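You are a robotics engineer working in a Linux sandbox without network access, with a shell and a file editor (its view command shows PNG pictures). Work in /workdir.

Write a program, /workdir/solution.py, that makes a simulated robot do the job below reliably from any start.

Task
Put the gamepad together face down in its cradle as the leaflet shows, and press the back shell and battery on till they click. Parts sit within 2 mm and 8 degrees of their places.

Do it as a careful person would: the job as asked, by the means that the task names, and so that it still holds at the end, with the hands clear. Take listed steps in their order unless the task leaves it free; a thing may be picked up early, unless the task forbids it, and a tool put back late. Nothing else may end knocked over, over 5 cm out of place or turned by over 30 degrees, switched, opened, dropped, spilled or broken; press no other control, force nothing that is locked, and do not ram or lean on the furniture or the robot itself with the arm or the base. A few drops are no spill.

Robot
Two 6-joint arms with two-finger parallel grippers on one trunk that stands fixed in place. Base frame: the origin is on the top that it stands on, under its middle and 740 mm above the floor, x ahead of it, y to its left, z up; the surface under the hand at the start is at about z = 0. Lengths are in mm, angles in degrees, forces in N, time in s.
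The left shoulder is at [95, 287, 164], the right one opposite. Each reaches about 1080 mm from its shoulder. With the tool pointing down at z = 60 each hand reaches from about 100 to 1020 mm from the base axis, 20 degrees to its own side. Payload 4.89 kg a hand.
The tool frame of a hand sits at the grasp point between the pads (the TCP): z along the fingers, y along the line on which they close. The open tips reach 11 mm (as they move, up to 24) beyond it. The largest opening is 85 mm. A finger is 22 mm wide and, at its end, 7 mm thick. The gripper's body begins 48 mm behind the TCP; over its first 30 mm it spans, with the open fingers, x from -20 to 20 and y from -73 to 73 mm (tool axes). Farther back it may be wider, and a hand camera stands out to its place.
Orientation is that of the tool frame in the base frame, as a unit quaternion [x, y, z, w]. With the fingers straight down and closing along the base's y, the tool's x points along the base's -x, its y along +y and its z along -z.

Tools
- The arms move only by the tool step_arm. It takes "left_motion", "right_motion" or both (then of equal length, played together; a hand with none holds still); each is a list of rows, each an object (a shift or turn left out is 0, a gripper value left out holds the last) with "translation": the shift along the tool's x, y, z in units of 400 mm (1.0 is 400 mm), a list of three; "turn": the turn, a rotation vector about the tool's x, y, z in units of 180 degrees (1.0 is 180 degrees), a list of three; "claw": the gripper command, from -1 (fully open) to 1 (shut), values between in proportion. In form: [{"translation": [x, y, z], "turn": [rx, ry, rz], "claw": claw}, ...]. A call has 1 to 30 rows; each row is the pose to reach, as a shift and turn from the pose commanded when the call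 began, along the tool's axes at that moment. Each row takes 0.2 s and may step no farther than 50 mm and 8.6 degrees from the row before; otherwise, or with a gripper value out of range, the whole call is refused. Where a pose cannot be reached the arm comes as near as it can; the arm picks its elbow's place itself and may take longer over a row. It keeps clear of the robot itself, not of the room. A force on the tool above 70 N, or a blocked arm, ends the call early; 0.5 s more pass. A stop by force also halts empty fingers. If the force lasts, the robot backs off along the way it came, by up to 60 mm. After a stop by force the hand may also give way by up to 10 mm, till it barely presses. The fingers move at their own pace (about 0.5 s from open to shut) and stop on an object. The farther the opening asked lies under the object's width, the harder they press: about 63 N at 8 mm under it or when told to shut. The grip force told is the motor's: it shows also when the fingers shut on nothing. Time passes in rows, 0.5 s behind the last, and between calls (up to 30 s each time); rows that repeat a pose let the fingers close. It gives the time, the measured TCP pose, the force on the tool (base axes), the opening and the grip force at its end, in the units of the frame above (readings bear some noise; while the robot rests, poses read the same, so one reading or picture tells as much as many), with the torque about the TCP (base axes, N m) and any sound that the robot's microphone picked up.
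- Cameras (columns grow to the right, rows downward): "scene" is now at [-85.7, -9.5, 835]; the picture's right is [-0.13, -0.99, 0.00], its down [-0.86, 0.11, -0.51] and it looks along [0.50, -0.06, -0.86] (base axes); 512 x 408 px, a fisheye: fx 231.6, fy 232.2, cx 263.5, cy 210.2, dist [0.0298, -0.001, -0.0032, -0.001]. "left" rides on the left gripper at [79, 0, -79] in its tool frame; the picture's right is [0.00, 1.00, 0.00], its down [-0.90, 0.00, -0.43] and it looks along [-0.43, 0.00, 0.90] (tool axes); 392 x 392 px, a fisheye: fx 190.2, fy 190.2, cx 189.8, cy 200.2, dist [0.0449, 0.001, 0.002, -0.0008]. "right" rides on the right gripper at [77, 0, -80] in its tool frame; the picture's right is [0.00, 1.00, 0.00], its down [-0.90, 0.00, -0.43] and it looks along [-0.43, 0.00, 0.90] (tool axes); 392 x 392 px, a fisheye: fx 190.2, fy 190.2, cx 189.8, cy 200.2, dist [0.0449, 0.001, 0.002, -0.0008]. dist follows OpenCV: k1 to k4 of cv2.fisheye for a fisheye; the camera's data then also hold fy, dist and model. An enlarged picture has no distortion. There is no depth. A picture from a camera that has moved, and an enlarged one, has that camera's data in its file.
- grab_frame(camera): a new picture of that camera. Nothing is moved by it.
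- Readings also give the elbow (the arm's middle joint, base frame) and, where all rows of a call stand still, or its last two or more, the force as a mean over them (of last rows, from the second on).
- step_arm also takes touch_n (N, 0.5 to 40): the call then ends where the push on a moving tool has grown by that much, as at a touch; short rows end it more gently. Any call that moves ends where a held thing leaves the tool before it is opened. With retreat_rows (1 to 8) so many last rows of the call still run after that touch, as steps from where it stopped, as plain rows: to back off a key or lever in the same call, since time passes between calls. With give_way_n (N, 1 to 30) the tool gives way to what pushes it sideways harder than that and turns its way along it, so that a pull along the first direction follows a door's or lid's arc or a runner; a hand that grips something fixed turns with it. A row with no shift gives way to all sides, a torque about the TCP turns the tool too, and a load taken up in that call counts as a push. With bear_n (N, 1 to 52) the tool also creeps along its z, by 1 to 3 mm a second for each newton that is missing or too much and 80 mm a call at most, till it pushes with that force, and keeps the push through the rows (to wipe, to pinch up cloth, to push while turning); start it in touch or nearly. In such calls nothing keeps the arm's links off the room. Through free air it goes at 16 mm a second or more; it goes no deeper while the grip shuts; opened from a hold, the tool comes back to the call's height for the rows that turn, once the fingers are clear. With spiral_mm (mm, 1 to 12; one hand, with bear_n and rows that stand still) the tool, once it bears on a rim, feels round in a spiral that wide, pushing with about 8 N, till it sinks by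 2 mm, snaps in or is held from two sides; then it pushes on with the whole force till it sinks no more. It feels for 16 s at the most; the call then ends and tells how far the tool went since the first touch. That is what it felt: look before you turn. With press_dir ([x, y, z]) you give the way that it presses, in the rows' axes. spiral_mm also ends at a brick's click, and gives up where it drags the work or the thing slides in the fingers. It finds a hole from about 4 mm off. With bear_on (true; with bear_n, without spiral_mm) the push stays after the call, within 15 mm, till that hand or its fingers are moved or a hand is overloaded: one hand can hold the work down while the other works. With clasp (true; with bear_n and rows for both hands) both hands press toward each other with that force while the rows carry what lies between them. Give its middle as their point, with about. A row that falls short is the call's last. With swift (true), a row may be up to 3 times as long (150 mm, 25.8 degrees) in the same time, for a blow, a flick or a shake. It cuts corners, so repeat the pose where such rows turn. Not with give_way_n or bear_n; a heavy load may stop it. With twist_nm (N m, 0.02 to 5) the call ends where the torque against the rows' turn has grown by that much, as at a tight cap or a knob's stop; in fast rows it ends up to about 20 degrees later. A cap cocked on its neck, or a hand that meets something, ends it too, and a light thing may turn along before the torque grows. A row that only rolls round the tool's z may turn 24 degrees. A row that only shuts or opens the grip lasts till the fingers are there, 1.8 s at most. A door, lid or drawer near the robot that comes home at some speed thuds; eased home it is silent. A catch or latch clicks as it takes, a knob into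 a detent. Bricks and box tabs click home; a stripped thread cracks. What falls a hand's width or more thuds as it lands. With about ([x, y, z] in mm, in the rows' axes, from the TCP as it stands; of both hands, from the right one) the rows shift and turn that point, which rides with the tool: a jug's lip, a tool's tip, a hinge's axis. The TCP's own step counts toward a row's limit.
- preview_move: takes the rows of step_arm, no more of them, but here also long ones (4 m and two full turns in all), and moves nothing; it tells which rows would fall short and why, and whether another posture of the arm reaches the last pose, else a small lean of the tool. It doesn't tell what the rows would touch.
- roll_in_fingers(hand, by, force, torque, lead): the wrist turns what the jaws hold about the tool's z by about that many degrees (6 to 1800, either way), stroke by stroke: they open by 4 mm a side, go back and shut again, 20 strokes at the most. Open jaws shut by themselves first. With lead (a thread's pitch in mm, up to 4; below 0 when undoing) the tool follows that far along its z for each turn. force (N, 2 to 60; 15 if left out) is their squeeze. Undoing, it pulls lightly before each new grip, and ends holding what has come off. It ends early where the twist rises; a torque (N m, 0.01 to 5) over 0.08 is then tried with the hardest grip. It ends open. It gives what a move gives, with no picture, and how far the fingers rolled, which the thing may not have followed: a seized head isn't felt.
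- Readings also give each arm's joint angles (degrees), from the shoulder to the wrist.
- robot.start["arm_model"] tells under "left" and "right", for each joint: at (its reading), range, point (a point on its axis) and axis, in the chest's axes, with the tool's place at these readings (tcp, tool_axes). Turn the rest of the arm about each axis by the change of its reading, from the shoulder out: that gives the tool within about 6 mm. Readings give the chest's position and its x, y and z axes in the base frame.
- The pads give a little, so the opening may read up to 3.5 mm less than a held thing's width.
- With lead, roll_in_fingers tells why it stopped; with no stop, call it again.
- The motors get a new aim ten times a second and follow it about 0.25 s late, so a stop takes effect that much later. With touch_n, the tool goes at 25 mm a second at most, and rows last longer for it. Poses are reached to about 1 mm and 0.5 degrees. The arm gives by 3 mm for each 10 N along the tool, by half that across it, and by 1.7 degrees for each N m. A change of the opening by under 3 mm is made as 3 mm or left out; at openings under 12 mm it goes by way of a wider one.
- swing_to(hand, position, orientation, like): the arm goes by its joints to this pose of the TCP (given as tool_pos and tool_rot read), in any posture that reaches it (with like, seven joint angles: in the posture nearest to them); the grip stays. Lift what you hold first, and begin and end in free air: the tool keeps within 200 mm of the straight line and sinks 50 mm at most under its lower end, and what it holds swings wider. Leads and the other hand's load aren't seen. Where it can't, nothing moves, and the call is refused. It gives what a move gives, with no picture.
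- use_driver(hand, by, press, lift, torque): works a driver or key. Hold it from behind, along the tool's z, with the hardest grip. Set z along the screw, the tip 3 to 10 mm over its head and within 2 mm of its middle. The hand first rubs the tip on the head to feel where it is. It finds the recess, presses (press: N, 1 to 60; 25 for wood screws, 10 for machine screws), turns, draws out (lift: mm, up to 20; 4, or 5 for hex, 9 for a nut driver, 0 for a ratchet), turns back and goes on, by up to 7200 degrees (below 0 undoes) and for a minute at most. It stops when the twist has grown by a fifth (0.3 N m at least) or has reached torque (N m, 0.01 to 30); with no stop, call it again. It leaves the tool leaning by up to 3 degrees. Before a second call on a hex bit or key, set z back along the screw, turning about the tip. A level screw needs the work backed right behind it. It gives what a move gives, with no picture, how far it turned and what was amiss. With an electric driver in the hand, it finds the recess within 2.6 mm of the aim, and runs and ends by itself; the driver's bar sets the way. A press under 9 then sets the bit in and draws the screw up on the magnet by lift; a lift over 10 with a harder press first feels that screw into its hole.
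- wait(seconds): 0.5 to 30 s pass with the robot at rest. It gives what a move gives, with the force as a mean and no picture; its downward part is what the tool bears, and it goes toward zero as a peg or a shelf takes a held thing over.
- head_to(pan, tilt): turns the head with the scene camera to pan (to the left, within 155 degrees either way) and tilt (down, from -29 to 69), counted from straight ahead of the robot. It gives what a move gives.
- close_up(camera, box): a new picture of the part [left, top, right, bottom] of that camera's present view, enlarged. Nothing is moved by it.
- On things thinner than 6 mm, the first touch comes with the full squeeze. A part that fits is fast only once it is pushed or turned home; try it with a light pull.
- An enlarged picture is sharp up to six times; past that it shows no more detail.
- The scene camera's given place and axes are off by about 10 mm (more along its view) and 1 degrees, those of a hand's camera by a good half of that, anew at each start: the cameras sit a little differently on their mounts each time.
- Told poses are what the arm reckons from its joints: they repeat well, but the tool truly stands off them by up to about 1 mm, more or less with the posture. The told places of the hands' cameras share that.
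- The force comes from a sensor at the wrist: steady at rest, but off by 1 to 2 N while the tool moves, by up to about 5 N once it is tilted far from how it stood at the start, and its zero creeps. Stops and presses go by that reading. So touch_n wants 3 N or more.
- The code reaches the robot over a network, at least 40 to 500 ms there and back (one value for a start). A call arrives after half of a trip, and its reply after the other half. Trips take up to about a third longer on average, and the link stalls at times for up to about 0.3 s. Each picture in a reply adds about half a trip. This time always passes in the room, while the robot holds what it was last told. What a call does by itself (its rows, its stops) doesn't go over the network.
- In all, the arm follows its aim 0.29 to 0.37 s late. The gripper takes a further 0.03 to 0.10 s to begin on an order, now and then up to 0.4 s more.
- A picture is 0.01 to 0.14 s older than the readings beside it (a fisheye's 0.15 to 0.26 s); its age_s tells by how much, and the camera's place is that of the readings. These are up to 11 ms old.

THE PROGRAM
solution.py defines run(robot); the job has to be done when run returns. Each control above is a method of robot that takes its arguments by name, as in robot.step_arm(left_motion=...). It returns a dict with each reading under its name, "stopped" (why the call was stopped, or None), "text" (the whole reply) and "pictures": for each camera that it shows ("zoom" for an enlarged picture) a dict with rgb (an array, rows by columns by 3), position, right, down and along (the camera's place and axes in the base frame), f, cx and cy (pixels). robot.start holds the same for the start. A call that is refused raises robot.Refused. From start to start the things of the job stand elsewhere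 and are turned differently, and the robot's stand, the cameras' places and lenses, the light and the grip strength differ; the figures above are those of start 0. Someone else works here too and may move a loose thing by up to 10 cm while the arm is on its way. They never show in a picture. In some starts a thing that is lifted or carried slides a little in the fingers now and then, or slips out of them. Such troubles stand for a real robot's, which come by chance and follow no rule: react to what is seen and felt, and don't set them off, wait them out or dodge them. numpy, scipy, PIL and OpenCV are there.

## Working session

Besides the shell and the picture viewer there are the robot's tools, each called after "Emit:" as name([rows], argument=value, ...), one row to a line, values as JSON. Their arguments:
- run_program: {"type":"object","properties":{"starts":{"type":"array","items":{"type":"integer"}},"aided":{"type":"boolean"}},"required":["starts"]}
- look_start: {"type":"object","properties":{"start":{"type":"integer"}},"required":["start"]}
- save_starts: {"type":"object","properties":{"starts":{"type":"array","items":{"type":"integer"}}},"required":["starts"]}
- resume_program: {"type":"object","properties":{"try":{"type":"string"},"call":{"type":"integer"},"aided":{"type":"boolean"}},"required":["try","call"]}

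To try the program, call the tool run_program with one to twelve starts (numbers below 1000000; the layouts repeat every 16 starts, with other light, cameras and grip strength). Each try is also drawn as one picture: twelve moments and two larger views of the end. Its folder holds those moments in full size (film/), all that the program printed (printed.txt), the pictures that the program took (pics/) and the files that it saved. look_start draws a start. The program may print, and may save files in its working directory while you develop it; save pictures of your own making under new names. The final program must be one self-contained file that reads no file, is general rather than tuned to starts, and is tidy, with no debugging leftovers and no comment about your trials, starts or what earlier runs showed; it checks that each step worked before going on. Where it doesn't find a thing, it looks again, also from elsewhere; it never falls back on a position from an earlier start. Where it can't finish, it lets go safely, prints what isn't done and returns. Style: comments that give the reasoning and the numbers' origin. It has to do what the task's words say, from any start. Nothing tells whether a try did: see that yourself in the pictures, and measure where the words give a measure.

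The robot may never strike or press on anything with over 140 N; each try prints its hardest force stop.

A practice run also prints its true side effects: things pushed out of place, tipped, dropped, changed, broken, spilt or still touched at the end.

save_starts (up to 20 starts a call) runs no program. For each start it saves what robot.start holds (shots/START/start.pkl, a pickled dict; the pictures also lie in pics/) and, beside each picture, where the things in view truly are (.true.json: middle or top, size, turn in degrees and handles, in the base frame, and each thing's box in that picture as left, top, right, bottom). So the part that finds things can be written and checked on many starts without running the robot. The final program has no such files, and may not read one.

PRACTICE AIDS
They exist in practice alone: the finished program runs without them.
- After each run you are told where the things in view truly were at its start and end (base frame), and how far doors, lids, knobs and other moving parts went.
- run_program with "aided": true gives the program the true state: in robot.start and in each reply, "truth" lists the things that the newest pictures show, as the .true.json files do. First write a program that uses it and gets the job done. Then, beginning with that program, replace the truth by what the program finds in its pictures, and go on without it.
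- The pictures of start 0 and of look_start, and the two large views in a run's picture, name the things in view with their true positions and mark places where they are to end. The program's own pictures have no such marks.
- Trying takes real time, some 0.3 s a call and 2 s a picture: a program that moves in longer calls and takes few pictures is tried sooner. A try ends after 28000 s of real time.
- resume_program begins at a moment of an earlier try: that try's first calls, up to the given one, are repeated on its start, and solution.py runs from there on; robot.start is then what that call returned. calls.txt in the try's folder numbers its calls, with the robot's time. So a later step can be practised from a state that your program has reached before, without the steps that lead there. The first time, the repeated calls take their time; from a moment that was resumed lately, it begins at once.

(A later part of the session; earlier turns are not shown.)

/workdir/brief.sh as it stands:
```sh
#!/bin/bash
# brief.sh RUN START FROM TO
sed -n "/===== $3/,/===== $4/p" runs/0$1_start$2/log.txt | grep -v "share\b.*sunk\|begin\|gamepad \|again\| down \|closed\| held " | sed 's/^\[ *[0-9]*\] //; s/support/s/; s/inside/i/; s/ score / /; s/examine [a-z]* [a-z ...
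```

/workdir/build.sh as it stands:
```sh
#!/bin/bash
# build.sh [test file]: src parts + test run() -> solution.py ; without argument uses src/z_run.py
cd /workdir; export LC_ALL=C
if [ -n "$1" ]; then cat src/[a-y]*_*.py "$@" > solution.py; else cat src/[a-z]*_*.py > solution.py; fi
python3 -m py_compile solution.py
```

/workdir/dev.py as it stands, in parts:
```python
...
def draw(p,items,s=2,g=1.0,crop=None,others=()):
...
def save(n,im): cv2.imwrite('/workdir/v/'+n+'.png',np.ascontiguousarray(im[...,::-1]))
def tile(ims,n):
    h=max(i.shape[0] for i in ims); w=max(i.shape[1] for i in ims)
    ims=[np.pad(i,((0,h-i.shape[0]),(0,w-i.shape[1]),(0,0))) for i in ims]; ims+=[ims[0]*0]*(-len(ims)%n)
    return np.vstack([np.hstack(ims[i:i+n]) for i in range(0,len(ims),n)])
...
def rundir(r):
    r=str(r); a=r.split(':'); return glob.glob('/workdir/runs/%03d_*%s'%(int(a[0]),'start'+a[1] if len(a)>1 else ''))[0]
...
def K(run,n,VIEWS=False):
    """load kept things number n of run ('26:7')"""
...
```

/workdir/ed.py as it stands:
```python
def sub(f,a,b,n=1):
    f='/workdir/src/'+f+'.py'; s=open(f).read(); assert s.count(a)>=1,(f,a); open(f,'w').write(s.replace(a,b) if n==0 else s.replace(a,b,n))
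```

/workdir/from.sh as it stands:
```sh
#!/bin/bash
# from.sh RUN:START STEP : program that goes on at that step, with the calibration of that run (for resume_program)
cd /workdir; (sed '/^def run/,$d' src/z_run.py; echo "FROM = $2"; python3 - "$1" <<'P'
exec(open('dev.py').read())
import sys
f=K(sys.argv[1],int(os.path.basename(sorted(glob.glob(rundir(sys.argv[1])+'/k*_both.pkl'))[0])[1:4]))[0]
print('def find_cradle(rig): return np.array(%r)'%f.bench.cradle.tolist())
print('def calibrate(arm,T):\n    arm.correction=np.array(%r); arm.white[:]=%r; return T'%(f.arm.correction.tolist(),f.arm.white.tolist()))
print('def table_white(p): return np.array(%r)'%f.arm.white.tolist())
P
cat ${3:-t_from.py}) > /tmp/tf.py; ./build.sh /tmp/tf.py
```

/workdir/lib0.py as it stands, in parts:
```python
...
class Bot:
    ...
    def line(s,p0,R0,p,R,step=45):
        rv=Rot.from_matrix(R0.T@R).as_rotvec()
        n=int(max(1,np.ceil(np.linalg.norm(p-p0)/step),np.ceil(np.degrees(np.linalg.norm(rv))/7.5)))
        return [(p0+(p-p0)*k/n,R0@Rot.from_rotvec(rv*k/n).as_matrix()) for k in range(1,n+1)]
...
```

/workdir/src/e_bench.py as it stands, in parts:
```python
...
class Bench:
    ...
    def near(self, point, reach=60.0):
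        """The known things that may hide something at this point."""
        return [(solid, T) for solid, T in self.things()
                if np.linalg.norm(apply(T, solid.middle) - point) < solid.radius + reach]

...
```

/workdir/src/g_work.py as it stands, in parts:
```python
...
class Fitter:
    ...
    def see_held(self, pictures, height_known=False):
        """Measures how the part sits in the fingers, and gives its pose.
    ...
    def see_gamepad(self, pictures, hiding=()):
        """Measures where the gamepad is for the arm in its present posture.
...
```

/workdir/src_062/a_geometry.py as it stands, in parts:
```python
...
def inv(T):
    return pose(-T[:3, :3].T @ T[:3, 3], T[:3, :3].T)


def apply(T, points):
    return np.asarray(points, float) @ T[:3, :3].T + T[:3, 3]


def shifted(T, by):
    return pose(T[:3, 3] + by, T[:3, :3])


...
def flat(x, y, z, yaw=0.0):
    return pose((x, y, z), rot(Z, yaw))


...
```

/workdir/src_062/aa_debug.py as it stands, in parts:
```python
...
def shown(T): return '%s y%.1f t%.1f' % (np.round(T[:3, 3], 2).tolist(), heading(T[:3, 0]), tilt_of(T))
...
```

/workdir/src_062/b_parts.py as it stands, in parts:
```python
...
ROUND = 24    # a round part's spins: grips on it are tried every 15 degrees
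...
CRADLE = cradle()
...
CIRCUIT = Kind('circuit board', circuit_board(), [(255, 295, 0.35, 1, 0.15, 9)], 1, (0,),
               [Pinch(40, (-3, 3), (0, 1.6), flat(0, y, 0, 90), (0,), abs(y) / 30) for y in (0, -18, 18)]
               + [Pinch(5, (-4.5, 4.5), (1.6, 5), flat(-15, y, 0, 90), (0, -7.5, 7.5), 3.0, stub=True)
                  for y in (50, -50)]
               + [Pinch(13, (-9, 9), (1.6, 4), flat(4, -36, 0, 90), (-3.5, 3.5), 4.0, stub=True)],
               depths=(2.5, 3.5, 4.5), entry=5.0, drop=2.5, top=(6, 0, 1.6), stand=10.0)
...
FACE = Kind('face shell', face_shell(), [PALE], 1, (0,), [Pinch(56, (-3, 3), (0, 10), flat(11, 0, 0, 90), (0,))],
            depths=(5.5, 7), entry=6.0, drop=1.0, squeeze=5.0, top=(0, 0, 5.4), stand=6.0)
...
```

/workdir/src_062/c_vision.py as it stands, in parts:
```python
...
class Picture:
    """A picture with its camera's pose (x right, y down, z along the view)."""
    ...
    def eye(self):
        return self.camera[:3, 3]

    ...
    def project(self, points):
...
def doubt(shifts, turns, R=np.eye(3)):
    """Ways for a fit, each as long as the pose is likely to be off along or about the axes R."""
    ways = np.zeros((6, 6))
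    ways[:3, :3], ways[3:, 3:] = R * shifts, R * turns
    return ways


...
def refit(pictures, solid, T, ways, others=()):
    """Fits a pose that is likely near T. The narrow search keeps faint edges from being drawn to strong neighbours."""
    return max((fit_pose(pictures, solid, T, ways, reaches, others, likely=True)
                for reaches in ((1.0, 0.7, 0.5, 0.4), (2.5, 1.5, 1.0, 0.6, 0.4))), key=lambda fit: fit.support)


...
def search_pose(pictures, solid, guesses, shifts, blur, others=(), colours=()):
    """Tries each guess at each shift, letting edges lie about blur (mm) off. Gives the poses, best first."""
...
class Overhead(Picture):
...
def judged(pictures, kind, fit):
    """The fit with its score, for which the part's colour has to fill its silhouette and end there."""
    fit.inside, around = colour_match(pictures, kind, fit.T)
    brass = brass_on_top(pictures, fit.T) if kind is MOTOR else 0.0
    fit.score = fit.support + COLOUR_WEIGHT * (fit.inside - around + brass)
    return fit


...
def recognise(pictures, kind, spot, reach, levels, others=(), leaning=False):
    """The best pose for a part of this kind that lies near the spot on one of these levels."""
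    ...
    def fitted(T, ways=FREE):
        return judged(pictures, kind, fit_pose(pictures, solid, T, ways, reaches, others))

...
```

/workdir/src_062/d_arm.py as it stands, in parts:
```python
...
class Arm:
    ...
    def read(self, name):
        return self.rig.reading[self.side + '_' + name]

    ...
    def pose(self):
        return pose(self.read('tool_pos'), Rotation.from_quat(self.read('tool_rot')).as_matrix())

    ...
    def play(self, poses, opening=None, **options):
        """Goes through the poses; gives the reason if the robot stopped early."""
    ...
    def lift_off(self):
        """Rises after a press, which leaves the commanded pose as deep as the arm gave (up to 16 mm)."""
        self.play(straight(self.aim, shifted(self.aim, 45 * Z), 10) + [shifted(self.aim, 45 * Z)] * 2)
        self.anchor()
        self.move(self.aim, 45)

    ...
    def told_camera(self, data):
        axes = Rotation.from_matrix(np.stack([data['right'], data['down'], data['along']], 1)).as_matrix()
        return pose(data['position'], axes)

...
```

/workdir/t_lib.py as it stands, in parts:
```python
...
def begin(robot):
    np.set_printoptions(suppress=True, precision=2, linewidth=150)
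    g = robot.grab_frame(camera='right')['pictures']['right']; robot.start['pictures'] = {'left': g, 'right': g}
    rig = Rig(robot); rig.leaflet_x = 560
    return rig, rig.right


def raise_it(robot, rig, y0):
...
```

```bash
cd /workdir; for s in 96003 144013 112008 256009; do echo == $s; sed -n '/===== circuit/,/===== back/p' runs/085_start$s/log.txt | grep "chose\|held\|lower\|CHECK\|gamepad\|again\|closed" | sed 's/^\[ *[0-9]*\] //; s/stopped in row.*/TOUCH/' | cut -c1-130; done
```

```text
== 96003
chose False cost 3.1 w 40 lean 0/0 yaw -90/-90 refused 0 [18.  -0.  17.7]
again [ 0.2  -0.47 -1.21] turn 0.3 tilt 0.3 support 0.70 share 0.89 in 0.70
closed 39.9 16.3 [-0.6  0.5  1.3]
held [-0.08 -0.12 -0.16] [0.1 0.  0.1] support 0.59 share 0.74
gamepad [-0.12 -0.12 -0.07] [ 0.88 -0.03 13.  ] -0.09 support 0.55 0.62
lower to 0.4: [-0.28  0.33  0.32] [-0.5 -0.5  1.4] TOUCH
gamepad [ 0.2  -0.27 -0.12] [ 0.86  0.11 12.99] -0.12 support 0.62 0.59
CHECK circuit board [-0.44  0.21  0.18] [-0.2 -0.9  0.1] support 0.61 share 0.77 raised 0.64
gamepad [ 0.15  0.32 -0.25] [ 0.75  0.05 12.96] -0.01 support 0.49 0.55
CHECK motor [ 0.34 -0.25  0.09] [ 0.3 -0.4 -0. ] support 0.54 share 0.74 raised 0.54
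CHECK motor [ 0.08 -0.05  0.06] [ 0.7 -1.5  0.3] support 0.51 share 0.70 raised 0.55
CHECK shoulder key [-0.1   0.44  0.09] [-0.3  0.5  0.2] support 0.60 share 0.79 raised 0.60
CHECK shoulder key [-0.03 -0.36 -0.03] [-1.9  0.7 -0.9] support 0.62 share 0.79 raised 0.62
CHECK circuit board [ 0.03  0.17 -0.04] [ 0.4 -0.5  0.2] support 0.56 share 0.63 raised 0.55
== 144013
chose False cost 3.0 w 40 lean 0/0 yaw 90/90 refused 0 [18.  -0.  17.7]
again [-0.1   0.54  0.02] turn 0.3 tilt 0.3 support 0.67 share 0.85 in 0.65
closed 40.0 16.7 [-0.1 -0.1  0.3]
held [ 0.21 -0.07  0.1 ] [ 0.1 -0.2  0. ] support 0.55 share 0.73
gamepad [-0.3   0.35 -0.02] [ 0.73 -0.65 13.15] -0.19 support 0.66 0.59
lower to 0.7: [-0.55 -0.37  3.97] [-0.1  0.6 -0.5] TOUCH
lower to 0.7: [0.46 0.01 5.18] [ 0.2 -0.1  0.7] TOUCH
lower to 0.7: [-0.74  0.01  0.78] [-0.4  0.   0.1] None
gamepad [-0.44  0.44  0.07] [ 0.79 -0.63 13.13] -0.04 support 0.64 0.54
CHECK circuit board [-1.26  0.27 -0.18] [-0.   0.  -0.4] support 0.55 share 0.72 raised 0.57
gamepad [-0.12 -0.12  0.16] [ 0.66 -0.47 12.94] -0.12 support 0.46 0.56
CHECK motor [ 0.35 -0.12  0.88] [-0.5 -0.8 -0.2] support 0.51 share 0.67 raised 0.53
CHECK motor [0.33 0.11 1.02] [-0.2 -0.1  0.1] support 0.48 share 0.59 raised 0.48
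CHECK shoulder key [-0.13  0.47  0.15] [ 0.4 -0.2  0.7] support 0.57 share 0.77 raised 0.59
CHECK shoulder key [ 0.04 -0.29  0.26] [-2.   0.3 -0.7] support 0.57 share 0.75 raised 0.56
CHECK circuit board [-0.3   0.25 -1.35] [ 1.  -1.1  0. ] support 0.53 share 0.60 raised 0.54
== 112008
chose False cost 3.3 w 40 lean 0/0 yaw -90/-90 refused 0 [-0.   0.  17.7]
again [ 0.37 -0.68 -0.51] turn 0.6 tilt 0.6 support 0.59 share 0.81 in 0.85
closed 40.0 19.8 [ 0.  -0.8 -0.8]
held [-0.49 -0.22  0.16] [ 0.4 -0.3  0. ] support 0.51 share 0.70
gamepad [ 0.05 -0.61 -0.16] [ 0.79 -0.58 13.09] 0.19 support 0.59 0.44
lower to 1.9: [-0.37 -0.34  2.37] [-1.4 -0.2  0. ] None
gamepad [ 0.13 -0.49 -0.23] [ 0.95 -0.42 13.09] 0.03 support 0.56 0.49
CHECK circuit board [-0.42 -0.36 -0.29] [ 0.2 -0.7 -0. ] support 0.56 share 0.75 raised 0.57
gamepad [-0.02  0.25 -0.05] [ 0.67 -0.48 12.91] -0.03 support 0.49 0.52
CHECK motor [ 0.2  -0.04 -0.71] [ 1.  -0.8  0. ] support 0.52 share 0.67 raised 0.51
CHECK motor [0.18 0.28 0.59] [ 0.9 -0.4  0. ] support 0.48 share 0.64 raised 0.49
CHECK shoulder key [-0.4   1.09  0.5 ] [ 4.5 -0.5  3.2] support 0.57 share 0.80 raised 0.57
CHECK shoulder key [-1.   -0.48  1.9 ] [-7.1 -3.5 -4.1] support 0.59 share 0.76 raised 0.59
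CHECK circuit board [ 0.08 -0.21 -0.01] [ 0.  -0.5  0. ] support 0.49 share 0.60 raised 0.48
gamepad [0.14 0.15 0.42] [ 0.91 -0.47 12.97] -0.05 support 0.40 0.48
CHECK shoulder key [-0.26 -0.05  0.3 ] [0.1 0.7 0.3] support 0.50 share 0.65 raised 0.49
== 256009
chose False cost 3.1 w 40 lean 0/0 yaw 90/90 refused 0 [18.  -0.  17.7]
again [-0.22  0.14 -0.18] turn 0.1 tilt 0.1 support 0.66 share 0.85 in 0.58
closed 39.9 16.5 [-0.3  0.4  0.1]
held [-0.18 -0.06  0.04] [ 0.1 -0.2 -0.3] support 0.59 share 0.75
gamepad [ 0.11  0.41 -0.16] [ 0.75 -0.62 13.09] -0.07 support 0.57 0.60
lower to 0.6: [-0.32 -0.09  0.58] [-0.1  0.2 -0.1] None
gamepad [-0.09  0.24 -0.01] [ 0.79 -0.55 13.1 ] 0.01 support 0.63 0.57
CHECK circuit board [-0.42  0.06 -0.19] [-0.1 -0.7 -0. ] support 0.59 share 0.76 raised 0.60
gamepad [ 0.1   0.17 -0.02] [ 0.65 -0.45 12.88] -0.07 support 0.49 0.56
CHECK motor [ 0.19 -0.12  0.32] [-0.9 -1.1 -0.3] support 0.53 share 0.69 raised 0.53
CHECK motor [0.26 0.18 0.75] [ 0.5 -0.9 -0.1] support 0.53 share 0.66 raised 0.52
CHECK shoulder key [-0.1   0.3  -0.18] [-0.2  0.6 -0.2] support 0.56 share 0.76 raised 0.55
CHECK shoulder key [ 0.01 -0.32  0.61] [-0.8  0.4 -1.3] support 0.58 share 0.77 raised 0.56
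CHECK circuit board [ 0.05 -0.09 -0.04] [ 0.1 -0.4  0.1] support 0.58 share 0.64 raised 0.57
```

```bash
cd /workdir; ./brief.sh 85 96003 white orange | head -60; echo; ./brief.sh 85 112008 cross motor | head -70
```

```text
===== white button t 174.6
ex [167. 150.   6.] -> [167.26, 149.21, 0.48] y2.0 t10.9 s 0.32 i 0.06 0.34
ex [266. 205.  16.] -> [264.83, 204.29, 9.67] y0.4 t0.0 s 0.63 i 0.70 0.91
chose False cost 4.5 w 14 lean 0/0 yaw 120/-90 r 0 [ 0.   0.  25.8]
hold 10.8 0.1
ex [275. 215.  16.] -> [280.73, 215.96, 9.62] y-0.1 t0.0 s 0.01 i 0.28 0.05
ex [300. 240.  16.] -> [299.98, 240.25, 9.64] y11.7 t0.0 s 0.55 i 0.71 0.78
chose False cost 4.5 w 14 lean 0/0 yaw 120/-90 r 0 [ 0.   0.  25.8]
lower to 3.5: [ 0.24 -0.29  3.98] [-1.   0.7  0. ] None
CHECK white button [ 0.15 -0.08  0.01] [ 0.3  0.  -0. ] s 0.67 share 0.98 raised 0.65
===== orange button t 337.5

===== cross key t 548.8
ex [140. 190.   6.] -> [141.72, 188.92, -0.6] y82.4 t0.0 s 0.21 i 0.94 0.58
chose False cost 4.9 w 29 lean 0/0 yaw 172/90 r 0 [-0.  -0.  23.2]
arms 1.0 [(1.0, 10.8), (1.5, 10.7), (0.5, 10.1), (0.0, 9.3), (2.5, 9.3), (2.0, 9.1), (-0.5, 8.4), (-1.0, 8.3)]
lower to 5.6: [-0.03  0.43  6.96] [-0.1 -0.2  1. ] TOUCH
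lower to 5.6: [0.25 0.07 7.36] [ 0.1 -0.2 -0.1] TOUCH
lower to 5.6: [0.07 0.08 7.16] [-0.5 -0.1  2.8] None
lower to 5.6: [0.08 0.4  7.07] [-0.8  0.1  3. ] None
lower to 5.6: [-0.26 -0.12  7.06] [ 0.1 -0.5  2.4] None
lower to 5.7: [-0.16 -0.06  7.3 ] [0.3 0.2 0.6] TOUCH
lower to 5.7: [-0.02  0.15  7.  ] [-0.1 -0.2  3.1] None
lower to 5.7: [0.21 0.27 7.1 ] [-0.2 -0.7  2.6] None
lower to 5.7: [-0.2   0.02  7.02] [-0.3 -0.3  2.8] None
lower to 5.7: [0.01 0.04 7.22] [-0.1 -0.3  2.6] None
lower to 5.7: [0.1  0.2  7.01] [-0.2 -0.5  3.2] None
lower to 5.7: [0.34 0.12 7.  ] [-0.1  0.2  2.8] None
lower to 5.3: [-0.28  0.35  7.13] [-0.3  0.4  0.5] TOUCH
lower to 5.3: [-0.07 -0.02  7.03] [0.  0.1 1. ] TOUCH
lower to 5.3: [-0.03 -0.04  6.82] [0.  0.4 1.2] TOUCH
lower to 5.3: [0.19 0.17 7.34] [-0.1 -0.2  0.8] TOUCH
lower to 5.3: [ 0.28 -0.1   6.82] [ 0.  -0.4  0.9] TOUCH
lower to 5.3: [-0.12 -0.11  6.92] [0.4 0.5 0.8] TOUCH
lower to 5.3: [-0.02  0.14  7.03] [0.1 0.1 0.6] TOUCH
lower to 5.3: [ 0.29 -0.08  7.23] [0.2 0.2 0.8] TOUCH
lower to 5.3: [-0.32 -0.08  7.04] [-0.1  0.5  0.4] TOUCH
TROUBLE the cross key does not go in
lower to 0.0: [ 0.15 -0.39  2.48] [0.1 0.3 0.4] TOUCH
ex [365.  25.  16.] -> [364.44, 24.91, 9.01] y15.0 t0.0 s 0.24 i 0.97 0.58
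chose False cost 4.9 w 29 lean 0/0 yaw 90/-90 r 0 [ 0.  -0.  23.2]
arms 5.5 [(5.0, 11.1), (5.5, 11.0), (6.0, 10.7), (4.5, 9.9), (6.5, 9.2), (4.0, 8.3), (7.0, 7.8), (1.5, 6.7)]
TROUBLE as the cross key sits in the fingers, they have no room at its seat
lower to 0.0: [-0.2  -0.03  3.13] [-0.5 -0.4  0.1] TOUCH
ex [364.  25.  16.] -> [363.28, 25.13, 8.92] y92.7 t0.0 s 0.31 i 0.97 0.65
chose False cost 4.9 w 29 lean 0/0 yaw 90/-90 r 0 [-0.   0.  23.2]
arms 0.5 [(1.0, 11.3), (0.5, 11.1), (0.0, 11.0), (1.5, 10.0), (-0.5, 9.8), (2.0, 8.5), (-1.0, 8.4), (2.5, 7.1)]
lower to 5.2: [-0.18  0.13  7.29] [ 0.1 -0.4 -0.4] TOUCH
lower to 5.2: [0.26 0.1  5.08] [-0.3  0.  -0.2] None
CHECK cross key [ 0.35  0.08 -1.  ] [-0.1  0.2 -0.2] s 0.60 share 0.87 raised 0.62
===== motor t 887.2
```

```bash
cd /workdir; cat > t65.py <<'E'
exec(open('dev.py').read())
import json
fs=sorted(glob.glob(rundir('85:96003')+'/k*_both.pkl'))
for f in fs[::-1]:
    t=K('85:96003',int(os.path.basename(f)[1:4]))
    if t[0].held.kind is CIRCUIT: break
F,pics,seat,toolpose=t; arm=F.arm; bench=F.bench
off=np.mean(arm.told_offsets,0); print(off, shown(bench.cradle))
def note(*a): print(*a)
def load(n,run='062_start96003'):
    f=glob.glob('runs/%s/pics/%03d_*.json'%(run,n))[0]; d=json.load(open(f)); d['rgb']=cv2.imread(f[:-5]+'.png')[...,::-1]
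    told=shifted(arm.told_camera(d),-off); p=Picture(d,told@arm.correction); p.told,p.white=told,arm.white; p.tool,p.opening=told@inv(arm.mount),40; return p
ims=[]
for a in (866,897,937):
    ps=[load(a),load(a+1)]; tool=ps[0].tool
    guess=pose(apply(tool,[0,0,20.2]),np.eye(3))
    fit=refit(ps[1:],CIRCUIT.solid,guess,doubt((1.0, 0.5, 1.0), (1.0, 2.0, 1.0), tool[:3, :3]))
    print(a,'tool',shown(tool),'board',shown(fit.T),'%.2f'%fit.support,(inv(tool)@fit.T)[:3,3])
    F.see_gamepad(ps,[(CIRCUIT.solid,fit.T)])
    print(' seat',shown(bench.shell@seat))
    if a==866: ims=[draw(p,[(CIRCUIT.solid,fit.T)],2) for p in ps[1:]]+[draw(ps[0],[(FACE.solid,bench.shell),(CRADLE,bench.cradle)],2,others=[(CIRCUIT.solid,fit.T)])]
save('a',tile(ims,2))
E
python3 t65.py
```

```text
[-1.98 -0.1  -0.78] [254.9, 89.78, 9.4] y0.0 t0.0
866 tool [263.35, 71.89, 92.38] y-89.9 t179.9 board [263.26, 71.06, 72.25] y-0.1 t0.6 0.28 [ 0.8   0.07 20.13]
gamepad [ 0.11  0.47 -0.24] [ 0.32  0.06 13.  ] -0.05 support 0.61 0.65
 seat [263.34, 90.34, 37.16] y-0.3 t0.2
897 tool [263.34, 72.57, 91.86] y-89.9 t179.9 board [263.31, 72.75, 72.09] y-0.0 t0.3 0.25 [-0.21  0.02 19.77]
gamepad [ 0.02  0.12 -0.29] [ 0.48  0.36 13.02] 0.05 support 0.59 0.66
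 seat [263.4, 90.28, 37.12] y-0.2 t0.1
937 tool [263.15, 72.41, 92.0] y-89.9 t179.9 board [263.05, 72.64, 72.15] y0.1 t0.2 0.24 [-0.25  0.09 19.86]
gamepad [ 0.01  0.06 -0.32] [ 0.47  0.47 13.01] 0.06 support 0.59 0.67
 seat [263.39, 90.33, 37.09] y-0.2 t0.1
```

View /workdir/v/a.png

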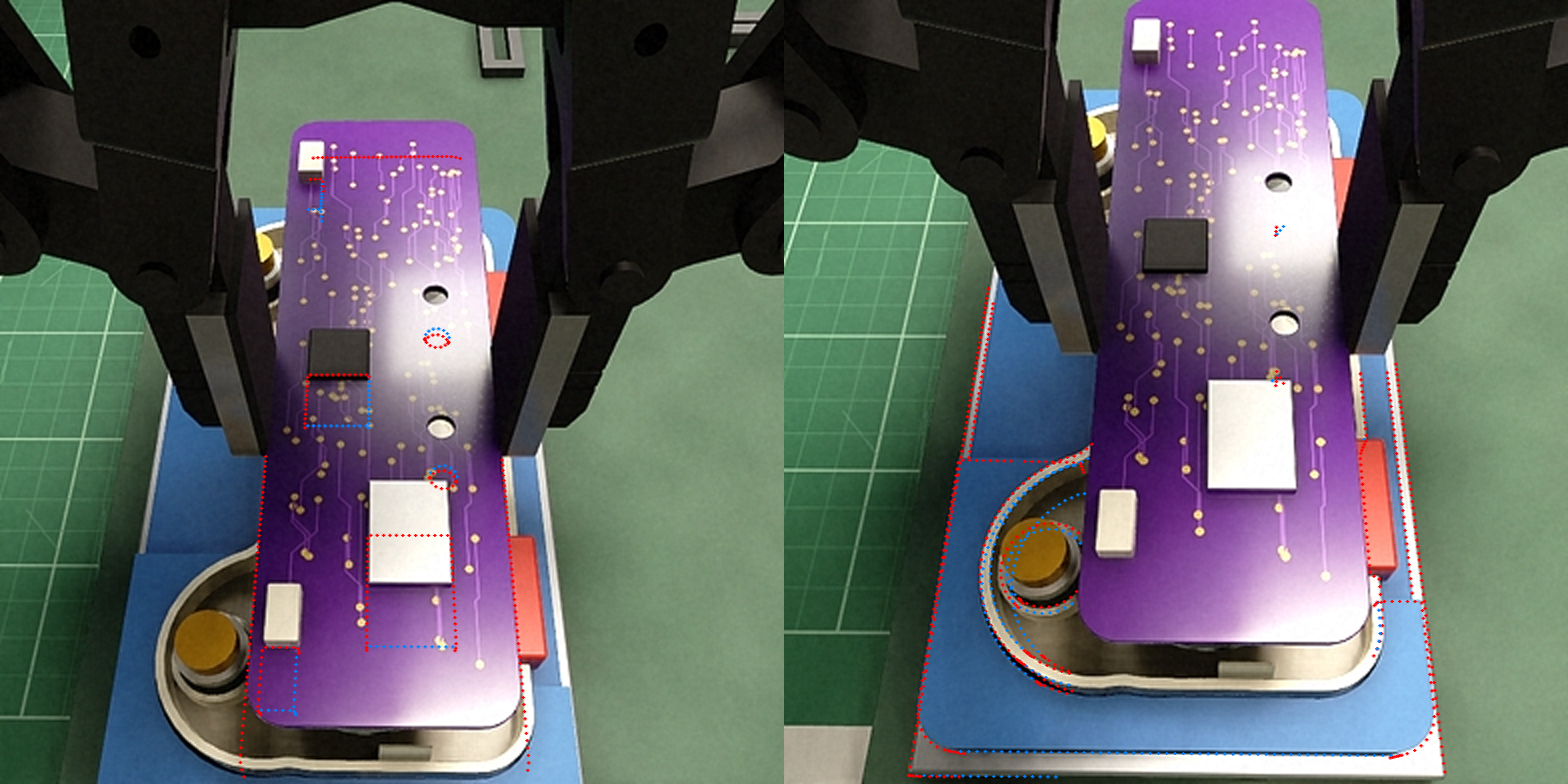

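```bash
cd /workdir; grep -n "_SUPPORT =\|GOOD_SHARE =" src/*.py; sed -n '/^def refit/,/^class Overhead/p' src/c_vision.py; sed -n '/^def search_pose/,/^def /p' src/c_vision.py; cat > t66.py <<'E'
exec(open('t65.py').read().split('ims=[]')[0])
ps=[load(866),load(867)]; tool=ps[0].tool
for y in (0,4,8,10,12,14,16,18,20):
    guess=pose(apply(tool,[0,0,20.2])+y*Y,np.eye(3))
    fit=refit(ps[1:],CIRCUIT.solid,guess,doubt((1.0, 0.5, .2), (1.0, 2.0, 1.0), tool[:3, :3]))
    print(y,'%.2f %.2f'%(fit.support,fit.share),(inv(tool)@fit.T)[:3,3])
p=load(859); p.opening=47; print(shown(p.tool))
for y in range(-122,-97,3):
    fit=refit([p],CIRCUIT.solid,flat(300,y,19.4,0),doubt(1.5,2.0)); print(y,shown(fit.T),'%.2f %.2f'%(fit.support,fit.share))
E
python3 t66.py
```

```text
src/c_vision.py:9:CHANCE_SUPPORT = 0.15     # what a fit gets from the edges of other things alone
src/c_vision.py:10:FAIR_SUPPORT = 0.25       # the least that it gets from a part that is there, if dark or half hidden
src/c_vision.py:11:GOOD_SHARE = 0.55         # of a part's edges: a fit that finds fewer may well be wrong
def refit(pictures, solid, T, ways, others=()):
    """Fits a pose that is likely near T. The narrow search keeps faint edges from being drawn to strong neighbours."""
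    return max((fit_pose(pictures, solid, T, ways, reaches, others, likely=True)
                for reaches in ((1.0, 0.7, 0.5, 0.4), (2.5, 1.5, 1.0, 0.6, 0.4))), key=lambda fit: fit.support)


def grid_of(reach, step, heights=(0.0,)):
    """Shifts on a level grid within a circle, at each of the heights."""
    line = np.arange(-np.floor(reach / step), np.floor(reach / step) + 1) * step
    return np.array([[x, y, z] for z in heights for x in line for y in line if np.hypot(x, y) <= reach + 1e-6])


def search_pose(pictures, solid, guesses, shifts, blur, others=(), colours=()):
    """Tries each guess at each shift, letting edges lie about blur (mm) off. Gives the poses, best first."""
    tints = [np.pad(picture.coloured(colours), 1) if colours else None for picture in pictures]
    found = []
    for T in guesses:
        score, total = np.zeros(len(shifts)), 1e-6
        for picture, tint in zip(pictures, tints):
            edges = Edges(picture, solid, T, others)
            if len(edges) < 5:
                continue
            stride = len(edges) // 70 + 1
            normals = edges.in_picture(T)[2][::stride]
            direction = np.round(np.arctan2(normals[:, 1], normals[:, 0]) * 8 / np.pi).astype(int) % 8
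            shrink = max(1.0, round(blur * edges.scale) / 2)
            maps = picture.edge_maps(shrink)
            pixels = picture.project(apply(T, edges.points[::stride]) + shifts[:, None])
            cells = np.clip((pixels + 0.5) / shrink + 1, 0, np.array(maps.shape[:0:-1]) - 1).astype(int)
            weights = np.where(edges.outline[::stride], 1.0, 0.5) * stride
            score += maps[direction, cells[..., 1], cells[..., 0]] @ weights
            total += weights.sum()
            if colours:
                # The mat's lines are edges too, so the colour just inside the part's edges counts as well.
                k = edges.index[::2 * stride]
                inner = solid.points[k] - 1.5 * unit(solid.face_a[k] + solid.face_b[k])
                pixels = picture.project(apply(T, inner) + shifts[:, None])
                cells = np.clip(pixels + 1.5, 0, np.array(tint.shape[::-1]) - 1).astype(int)
                score += COLOUR_WEIGHT * weights.sum() * tint[cells[..., 1], cells[..., 0]].mean(1)
        found.append(Fit(shifted(T, shifts[score.argmax()]), score.max() / total))
    return sorted(found, key=lambda fit: -fit.support)


def from_above(picture, low, high, z, cell):
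    """The picture laid onto the level z, with rows along x and columns along y, and where it shows that level."""
    x, y = np.meshgrid(np.arange(low[0], high[0], cell), np.arange(low[1], high[1], cell), indexing='ij')
    points = np.stack([x, y, np.broadcast_to(z, x.shape)], -1)
    pixels = picture.project(points)
    ahead = (points - picture.eye) @ picture.camera[:3, 2] > 0
    return sample(picture.rgb, pixels), picture.inside(pixels) & ahead & ~picture.behind_hand(points)


class Overhead(Picture):
def search_pose(pictures, solid, guesses, shifts, blur, others=(), colours=()):
    """Tries each guess at each shift, letting edges lie about blur (mm) off. Gives the poses, best first."""
    tints = [np.pad(picture.coloured(colours), 1) if colours else None for picture in pictures]
    found = []
    for T in guesses:
        score, total = np.zeros(len(shifts)), 1e-6
        for picture, tint in zip(pictures, tints):
            edges = Edges(picture, solid, T, others)
            if len(edges) < 5:
                continue
            stride = len(edges) // 70 + 1
            normals = edges.in_picture(T)[2][::stride]
            direction = np.round(np.arctan2(normals[:, 1], normals[:, 0]) * 8 / np.pi).astype(int) % 8
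            shrink = max(1.0, round(blur * edges.scale) / 2)
            maps = picture.edge_maps(shrink)
            pixels = picture.project(apply(T, edges.points[::stride]) + shifts[:, None])
            cells = np.clip((pixels + 0.5) / shrink + 1, 0, np.array(maps.shape[:0:-1]) - 1).astype(int)
            weights = np.where(edges.outline[::stride], 1.0, 0.5) * stride
            score += maps[direction, cells[..., 1], cells[..., 0]] @ weights
            total += weights.sum()
            if colours:
                # The mat's lines are edges too, so the colour just inside the part's edges counts as well.
                k = edges.index[::2 * stride]
                inner = solid.points[k] - 1.5 * unit(solid.face_a[k] + solid.face_b[k])
                pixels = picture.project(apply(T, inner) + shifts[:, None])
                cells = np.clip(pixels + 1.5, 0, np.array(tint.shape[::-1]) - 1).astype(int)
                score += COLOUR_WEIGHT * weights.sum() * tint[cells[..., 1], cells[..., 0]].mean(1)
        found.append(Fit(shifted(T, shifts[score.argmax()]), score.max() / total))
    return sorted(found, key=lambda fit: -fit.support)


def from_above(picture, low, high, z, cell):
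[-1.98 -0.1  -0.78] [254.9, 89.78, 9.4] y0.0 t0.0
0 0.28 0.35 [ 0.77  0.07 20.17]
4 0.35 0.44 [-3.47  0.03 20.09]
8 0.59 0.72 [-9.55  0.05 20.05]
10 0.59 0.72 [-9.65  0.07 20.1 ]
12 0.58 0.71 [-9.7   0.06 20.13]
14 0.29 0.38 [-14.02   0.02  20.1 ]
16 0.27 0.35 [-15.34   0.03  20.15]
18 0.26 0.35 [-17.75   0.03  20.13]
20 0.25 0.35 [-20.76   0.01  20.16]
[299.01, -117.56, 79.83] y-89.9 t179.9
-122 [299.83, -121.42, 18.98] y-0.0 t0.5 0.42 0.54
-119 [299.83, -118.68, 18.96] y-0.0 t0.2 0.43 0.55
-116 [299.84, -116.21, 18.92] y-0.0 t0.3 0.45 0.58
-113 [299.85, -109.8, 18.97] y-0.0 t0.1 0.69 0.86
-110 [299.84, -109.72, 18.91] y-0.0 t0.2 0.69 0.85
-107 [299.84, -109.69, 18.87] y-0.0 t0.1 0.69 0.85
-104 [299.85, -104.19, 18.92] y-0.0 t0.5 0.40 0.49
-101 [299.85, -101.08, 18.87] y-0.0 t0.7 0.38 0.48
-98 [299.87, -98.81, 18.91] y-0.0 t0.8 0.36 0.47
```

```bash
cd /workdir; cat > t67.py <<'E'
exec(open('t65.py').read().split('ims=[]')[0])
ps=[load(n) for n in (848,851,855)]
for p in ps: p.opening=45
from scipy.optimize import least_squares as ls
spot=ls(lambda s:np.concatenate([p.project(s[None])[0]-195.5 for p in ps]),[300,-110,20.]).x; print(spot)
others=bench.near(spot)
for s in (spot,spot+[0,10,0],spot+[0,-10,0],np.array([300,-85,20.]),np.array([300,-80,20.]),np.array([300,-140,20.])):
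    t=time.time(); fit=recognise(ps,CIRCUIT,s,14,[10.,20.],others); print(s,shown(fit.T),'%.2f %.2f'%(fit.support,fit.share),'%.1f'%(time.time()-t))
E
python3 t67.py
```

```text
[-1.98 -0.1  -0.78] [254.9, 89.78, 9.4] y0.0 t0.0
[295.1  -83.34  54.83]
[295.1  -83.34  54.83] [299.79, -91.17, 19.94] y-0.0 t0.0 0.35 0.47 3.7
[295.1  -73.34  54.83] [299.79, -91.17, 19.94] y-0.0 t0.0 0.35 0.46 2.8
[295.1  -93.34  54.83] [299.8, -110.25, 19.91] y-0.0 t0.0 0.60 0.76 2.8
[300. -85.  20.] [299.8, -99.47, 19.95] y-0.0 t0.0 0.38 0.50 2.8
[300. -80.  20.] [299.79, -91.17, 19.94] y-0.0 t0.0 0.35 0.47 2.8
[ 300. -140.   20.] [299.79, -129.43, 19.95] y0.0 t0.0 0.35 0.46 2.8
```

```bash
cd /workdir; python3 - <<'P'
from ed import sub
sub('c_vision', """def from_above(picture""", """def slid(pictures, solid, T, others=()):
    \"\"\"T shifted along the part's length to where it fits best: its long edges alone fit anywhere on that line.\"\"\"
    reach = int(solid.high[1] / 2)
    return search_pose(pictures, solid, [T], np.outer(range(-reach, reach + 1), T[:3, 1]), 1.0, others)[0].T


def from_above(picture""")
sub('c_vision', """    if kind.spins == ROUND or kind is CIRCUIT:
""", """    best = max(best, fitted(slid(pictures, solid, best.T)), key=lambda fit: fit.score)
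    if kind.spins == ROUND or kind is CIRCUIT:
""")
sub('g_work', """        fit = max((judged(pictures, kind, refit(pictures, kind.solid, start, ways, others)) for start in (rough.T, T)),
                  key=lambda fit: fit.score)
""", """        starts = [rough.T, T] + [slid(pictures, kind.solid, T, others)] * (not kind.small)
        fit = max((judged(pictures, kind, refit(pictures, kind.solid, start, ways, others)) for start in starts),
                  key=lambda fit: fit.score)
""")
sub('g_work', """        fit = refit(pictures, held.kind.solid, expected, doubt((1.0, 0.5, 0.2), (1.0, 2.0, 1.0), tool[:3, :3]))
        middle = held.kind.solid.middle
""", """        middle, ways = held.kind.solid.middle, doubt((1.0, 0.5, 0.2), (1.0, 2.0, 1.0), tool[:3, :3])
        starts = [expected] + [slid(pictures, held.kind.solid, expected)] * (not held.kind.small)
        fit = max((refit(pictures, held.kind.solid, T, ways) for T in starts), key=lambda fit: fit.support)
""")
sub('g_work', """            starts = [expected] + [rough.T for rough in found[:2]]
""", """            starts += [rough.T for rough in found[:2]]
""")
P
python3 t67.py; cat > t68.py <<'E'
exec(open('t65.py').read().split('ims=[]')[0])
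ps=[load(866),load(867)]; tool=ps[0].tool
type(arm).pose=property(lambda s:tool)
F.held.T=inv(tool)@pose(apply(tool,[0,0,20.2])+18*Y,np.eye(3)); print(shown(F.see_held(ps[1:])),F.held.T[:3,3])
p=load(859); p.opening=47; print(shown(slid([p],CIRCUIT.solid,flat(299.8,-99.5,19.4,0))))
E
python3 t68.py
```

```text
[-1.98 -0.1  -0.78] [254.9, 89.78, 9.4] y0.0 t0.0
[295.1  -83.34  54.83]
[295.1  -83.34  54.83] [299.8, -110.25, 19.91] y-0.0 t0.0 0.60 0.76 3.4
[295.1  -73.34  54.83] [299.8, -110.25, 19.91] y-0.0 t0.0 0.60 0.76 2.7
[295.1  -93.34  54.83] [299.8, -110.25, 19.91] y-0.0 t0.0 0.60 0.76 2.8
[300. -85.  20.] [299.8, -110.25, 19.91] y-0.0 t0.0 0.60 0.76 2.7
[300. -80.  20.] [299.8, -110.25, 19.91] y-0.0 t0.0 0.60 0.76 2.7
[ 300. -140.   20.] [299.8, -110.25, 19.91] y-0.0 t0.0 0.60 0.76 2.7
[-1.98 -0.1  -0.78] [254.9, 89.78, 9.4] y0.0 t0.0
held [ 8.5   0.07 -0.3 ] [-0.  -0.4  0. ] support 0.58 share 0.72
[263.27, 81.39, 72.5] y-0.0 t0.4 [-9.52  0.06 19.87]
[299.8, -109.5, 19.4] y0.0 t0.0
```

```bash
cd /workdir; grep -n close_up runs/062_start144013/calls.txt | awk -F: '{print $2}' | awk '{printf "%s ", $1}' | tr ' ' '\n' | tail -34 | tr '\n' ' '; ./from.sh 85:144013 11
```

```text
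493 514 517 520 523 526 529 552 555 558 561 564 567 590 593 596 599 602 610 613 616 624 627 630 633 656 659 662 665 668 671 694 697 700 
```

Emit:
resume_program(try="062_start144013", call=523)

```text
start 144013: the program ran to its end; ended at 1485 s after 479 calls; force stops 0; side effects: none; picture: runs/086_start144013/film.png
truly, at the start (base frame, mm): gamepad face shell middle [393.0, 158.0, 26.0], turned -90.0 degrees; cross key middle [240.0, 116.0, 16.0], turned -21.0 degrees; orange gamepad button middle [327.0, 310.0, 6.0], turned 9.0 degrees; blue gamepad button middle [162.0, -46.0, 6.0], turned -123.0 degrees; white gamepad button middle [268.0, 315.0, 6.0], turned 6.0 degrees; shoulder key middle [168.0, 312.0, 5.0], turned -88.0 degrees; small vibration motor middle [162.0, 74.0, 9.0], turned 140.0 degrees; small vibration motor middle [176.0, 192.0, 9.0], turned -9.0 degrees; rubber contact pad middle [228.0, -145.0, 21.0], turned -90.0 degrees; rubber contact pad middle [228.0, -210.0, 21.0], turned -90.0 degrees; gamepad circuit board middle [300.0, -210.0, 23.0], turned -90.0 degrees; gamepad back shell middle [395.0, -210.0, 19.0], turned -90.0 degrees; clip-on battery middle [414.0, -66.0, 17.0], turned 75.0 degrees; gamepad leaflet middle [608.0, -34.0, 133.0], turned -90.0 degrees; springs case middle [660.0, 510.0, 32.0], turned -87.0 degrees; fuses case middle [667.0, 342.0, 32.0], turned -92.0 degrees
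truly, at the end (base frame, mm): gamepad face shell middle [256.0, -10.0, 33.0], turned -90.0 degrees; cross key middle [262.0, -58.0, 26.0], turned 179.0 degrees; orange gamepad button middle [275.0, 38.0, 26.0], turned 9.0 degrees; white gamepad button middle [274.0, -10.0, 26.0], turned -171.0 degrees; shoulder key middle [293.0, -50.0, 30.0], turned -90.0 degrees; shoulder key middle [293.0, 30.0, 30.0], turned -90.0 degrees; gamepad back shell middle [256.0, -10.0, 42.0], turned -90.0 degrees; clip-on battery middle [268.0, -10.0, 55.0], turned 90.0 degrees; gamepad kit board middle [320.0, -10.0, 10.0], turned -90.0 degrees; gamepad cradle middle [255.0, -10.0, 20.0], turned -90.0 degrees; gamepad leaflet middle [608.0, -34.0, 133.0], turned -90.0 degrees
The gamepad is put together; the back shell and the battery have clicked.
```

```bash
cd /workdir; sed -n '/===== shoulder/,/===== contact/p' runs/086_start144013/log.txt | grep -v "share\b.*sunk\|begin\|gamepad \| held " | sed 's/stopped in row.*/TOUCH/' | cut -c1-140 | head -30
```

```text
[1057] ===== shoulder key t 920.4
[1169] examine shoulder key [172. 365.   5.] -> [171.96, 365.66, -0.28] y1.9 t0.0 support 0.52 inside 0.86 score 0.87
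[1175] chose False cost 8.8 w 36 lean 10/10 yaw -178/180 refused 0 [ 3.2  0.  23.9]
[1184] again [-0.69 -0.29  0.  ] turn 0.4 tilt 0.0 support 0.41 share 0.57 in 0.61
[1188] down [ 0.02 -0.18  0.15] 0.28 [ 0.1 -0.2 -0.1] None
[1189] closed 36.1 16.8 [-0.4 -0.8  0.4]
[1213] lower to 0.0: [0.2  0.14 3.06] [0.6 0.2 0.7] TOUCH
[1243] examine shoulder key [365.   5.  15.] -> [365.27, 4.77, 10.08] y-0.2 t0.0 support 0.50 inside 0.88 score 0.85
[1248] chose False cost 4.1 w 36 lean 0/0 yaw 180/180 refused 0 [ 0.7 -0.  24.2]
[1253] again [-0.5  -0.12  0.  ] turn 0.3 tilt 0.0 support 0.59 share 0.87 in 0.93
[1258] down [-0.17  0.25 -0.07] 0.38 [ 0.  -0.4  0.7] None
[1262] closed 36.1 16.6 [-0.1 -0.5  0.5]
[1295] lower to 2.4: [0.31 0.08 2.53] [-0.3  0.5 -0.5] None
[1303] CHECK shoulder key [-0.16  0.14  0.21] [ 0.5 -1.5 -0.2] support 0.64 share 0.86 raised 0.63
[1308] CHECK green button [ 0.16  0.14 -0.27] [ 0.   0.7 -0.1] support 0.59 share 0.81 raised 0.58
[1308] CHECK white button [ 0.05  0.18 -0.66] [-0.3 -0.5 -0.2] support 0.59 share 0.94 raised 0.45
[1308] CHECK orange button [ 0.16 -0.24 -0.18] [-0.5  0.2  0.2] support 0.57 share 0.80 raised 0.52
[1308] CHECK blue button [ 0.09  0.01 -1.12] [ 0.1  0.1 -0.5] support 0.68 share 0.93 raised 0.64
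[1309] CHECK pink button [-0.02  0.09  0.13] [ 0.3  0.1 -0.2] support 0.50 share 0.85 raised 0.49
[1309] CHECK menu strip [-0.01  0.12  0.76] [-0.5 -0.3  0.2] support 0.65 share 0.83 raised 0.64
[1309] CHECK cross key [ 0.12  0.13 -0.44] [0.4 0.4 0.1] support 0.69 share 0.86 raised 0.68
[1309] CHECK motor [-0.05  0.18 -0.69] [0.6 0.  0.6] support 0.53 share 0.71 raised 0.55
[1310] CHECK motor [-0.43 -0.37  0.32] [-0.6  2.  -0.1] support 0.50 share 0.68 raised 0.52
[1310] CHECK shoulder key [ 0.04  0.16 -0.27] [-0.2 -0.2 -0.6] support 0.58 share 0.77 raised 0.54
[1310] CHECK shoulder key [-0.02 -0.13 -0.06] [ 0.1 -0.   0.1] support 0.53 share 0.71 raised 0.52
[1310] STRAYS []
[1310] ===== contact pad t 1109.3
```

```bash
cd /workdir; cat > /tmp/t_probe.py <<'E'
def run(robot):
    rig, arm = begin(robot)
    print(arm.pose[:3, 3], arm.force)
    arm.lift_off()
    raise_it(robot, rig, 40)
E
./build.sh t_lib.py /tmp/t_probe.py
```

```text
(no output)
```

Emit:
resume_program(try="062_start112008", call=907, aided=true)

```text
start 112008: the program ran to its end; ended at 1527 s after 17 calls; force stops 0; side effects: gp front is still touched; gp rear is still touched; picture: runs/087_start112008/film.png
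truly, at the start (base frame, mm): gamepad face shell middle [406.0, 223.0, 26.0], turned 80.0 degrees; cross key middle [141.0, 188.0, 6.0], turned 174.0 degrees; orange gamepad button middle [44.0, 155.0, 6.0], turned 29.0 degrees; green gamepad button middle [174.0, 353.0, 6.0], turned -88.0 degrees; pink gamepad button middle [118.0, 100.0, 6.0], turned -84.0 degrees; blue gamepad button middle [62.0, 63.0, 6.0], turned 133.0 degrees; white gamepad button middle [133.0, 28.0, 6.0], turned -53.0 degrees; menu key strip middle [212.0, 173.0, 16.0], turned 160.0 degrees; shoulder key middle [320.0, 354.0, 5.0], turned 151.0 degrees; shoulder key middle [260.0, 271.0, 15.0], turned -112.0 degrees; small vibration motor middle [273.0, 186.0, 19.0], turned 151.0 degrees; small vibration motor middle [163.0, 243.0, 9.0], turned -174.0 degrees; rubber contact pad middle [228.0, -95.0, 21.0], turned -90.0 degrees; rubber contact pad middle [228.0, -160.0, 21.0], turned -90.0 degrees; gamepad circuit board middle [300.0, -160.0, 23.0], turned -90.0 degrees; gamepad back shell middle [417.0, -103.0, 19.0], turned 93.0 degrees
truly, at the end (base frame, mm): gamepad face shell middle [302.0, -80.0, 572.0], turned -90.0 degrees; cross key middle [299.0, -128.0, 563.0], turned -90.0 degrees; orange gamepad button middle [306.0, -32.0, 552.0], turned 109.0 degrees; green gamepad button middle [299.0, -20.0, 563.0], turned 167.0 degrees; pink gamepad button middle [293.0, -32.0, 574.0], turned 16.0 degrees; blue gamepad button middle [299.0, -45.0, 563.0], turned -65.0 degrees; white gamepad button middle [306.0, -80.0, 553.0], turned -6.0 degrees; menu key strip middle [293.0, -79.0, 573.0], turned 78.0 degrees; shoulder key middle [319.0, -120.0, 539.0], turned -90.0 degrees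; shoulder key middle [319.0, -40.0, 539.0], turned -90.0 degrees; small vibration motor middle [289.0, -133.0, 595.0], turned -94.0 degrees; small vibration motor middle [289.0, -27.0, 595.0], turned -54.0 degrees; gamepad back shell middle [309.0, -80.0, 577.0], turned -90.0 degrees; clip-on battery middle [326.0, -80.0, 573.0], turned 90.0 degrees
[268.3  42.   85.1] [-3.9 -6.2 25.3]
UNDER [('mepad button', [306.0, -80.0, 553.0], -6.0, 58), ('nu key strip', [293.0, -79.0, 573.0], 78.0, 56)]
```

```bash
cd /workdir; cat > /tmp/t_probe.py <<'E'
def run(robot):
    import os
    rng = np.random.default_rng(int.from_bytes(os.urandom(4), 'little'))
    rig, arm = begin(robot)
    robot.wait(seconds=0.5 + rng.random())
    for push in (13, 26, 39, 52):
        if not rig.snaps:
            arm.play([arm.aim] * 4, bear_n=push + round(rng.uniform(-1, 0), 2))
    print(push, arm.force)
    arm.lift_off()
    raise_it(robot, rig, 40)
E
./build.sh t_lib.py /tmp/t_probe.py
```

```text
(no output)
```

Emit:
resume_program(try="062_start112008", call=905, aided=true)

```text
start 112008: the program ran to its end; ended at 1528 s after 20 calls; force stops 0; side effects: gp front is still touched; gp rear is still touched; picture: runs/088_start112008/film.png
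truly, at the start (base frame, mm): gamepad face shell middle [406.0, 223.0, 26.0], turned 80.0 degrees; cross key middle [141.0, 188.0, 6.0], turned 174.0 degrees; orange gamepad button middle [44.0, 155.0, 6.0], turned 29.0 degrees; green gamepad button middle [174.0, 353.0, 6.0], turned -88.0 degrees; pink gamepad button middle [118.0, 100.0, 6.0], turned -84.0 degrees; blue gamepad button middle [62.0, 63.0, 6.0], turned 133.0 degrees; white gamepad button middle [133.0, 28.0, 6.0], turned -53.0 degrees; menu key strip middle [212.0, 173.0, 16.0], turned 160.0 degrees; shoulder key middle [320.0, 354.0, 5.0], turned 151.0 degrees; shoulder key middle [260.0, 271.0, 15.0], turned -112.0 degrees; small vibration motor middle [273.0, 186.0, 19.0], turned 151.0 degrees; small vibration motor middle [163.0, 243.0, 9.0], turned -174.0 degrees; rubber contact pad middle [228.0, -95.0, 21.0], turned -90.0 degrees; rubber contact pad middle [228.0, -160.0, 21.0], turned -90.0 degrees; gamepad circuit board middle [300.0, -160.0, 23.0], turned -90.0 degrees; gamepad back shell middle [417.0, -103.0, 19.0], turned 93.0 degrees
truly, at the end (base frame, mm): gamepad face shell middle [302.0, -80.0, 572.0], turned -90.0 degrees; cross key middle [299.0, -128.0, 563.0], turned -90.0 degrees; orange gamepad button middle [306.0, -32.0, 552.0], turned 109.0 degrees; green gamepad button middle [300.0, -20.0, 563.0], turned 168.0 degrees; pink gamepad button middle [293.0, -32.0, 574.0], turned 15.0 degrees; blue gamepad button middle [300.0, -45.0, 563.0], turned -65.0 degrees; white gamepad button middle [306.0, -81.0, 553.0], turned 93.0 degrees; menu key strip middle [293.0, -79.0, 573.0], turned 78.0 degrees; shoulder key middle [319.0, -120.0, 539.0], turned -90.0 degrees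; shoulder key middle [319.0, -40.0, 539.0], turned -90.0 degrees; small vibration motor middle [289.0, -133.0, 595.0], turned -94.0 degrees; small vibration motor middle [289.0, -27.0, 595.0], turned -54.0 degrees; gamepad back shell middle [310.0, -80.0, 577.0], turned -90.0 degrees; clip-on battery middle [326.0, -80.0, 573.0], turned 90.0 degrees
52 [-4.3 -6.3 25.5]
UNDER [('mepad button', [306.0, -81.0, 553.0], 93.0, 58), ('nu key strip', [293.0, -79.0, 573.0], 78.0, 56)]
```

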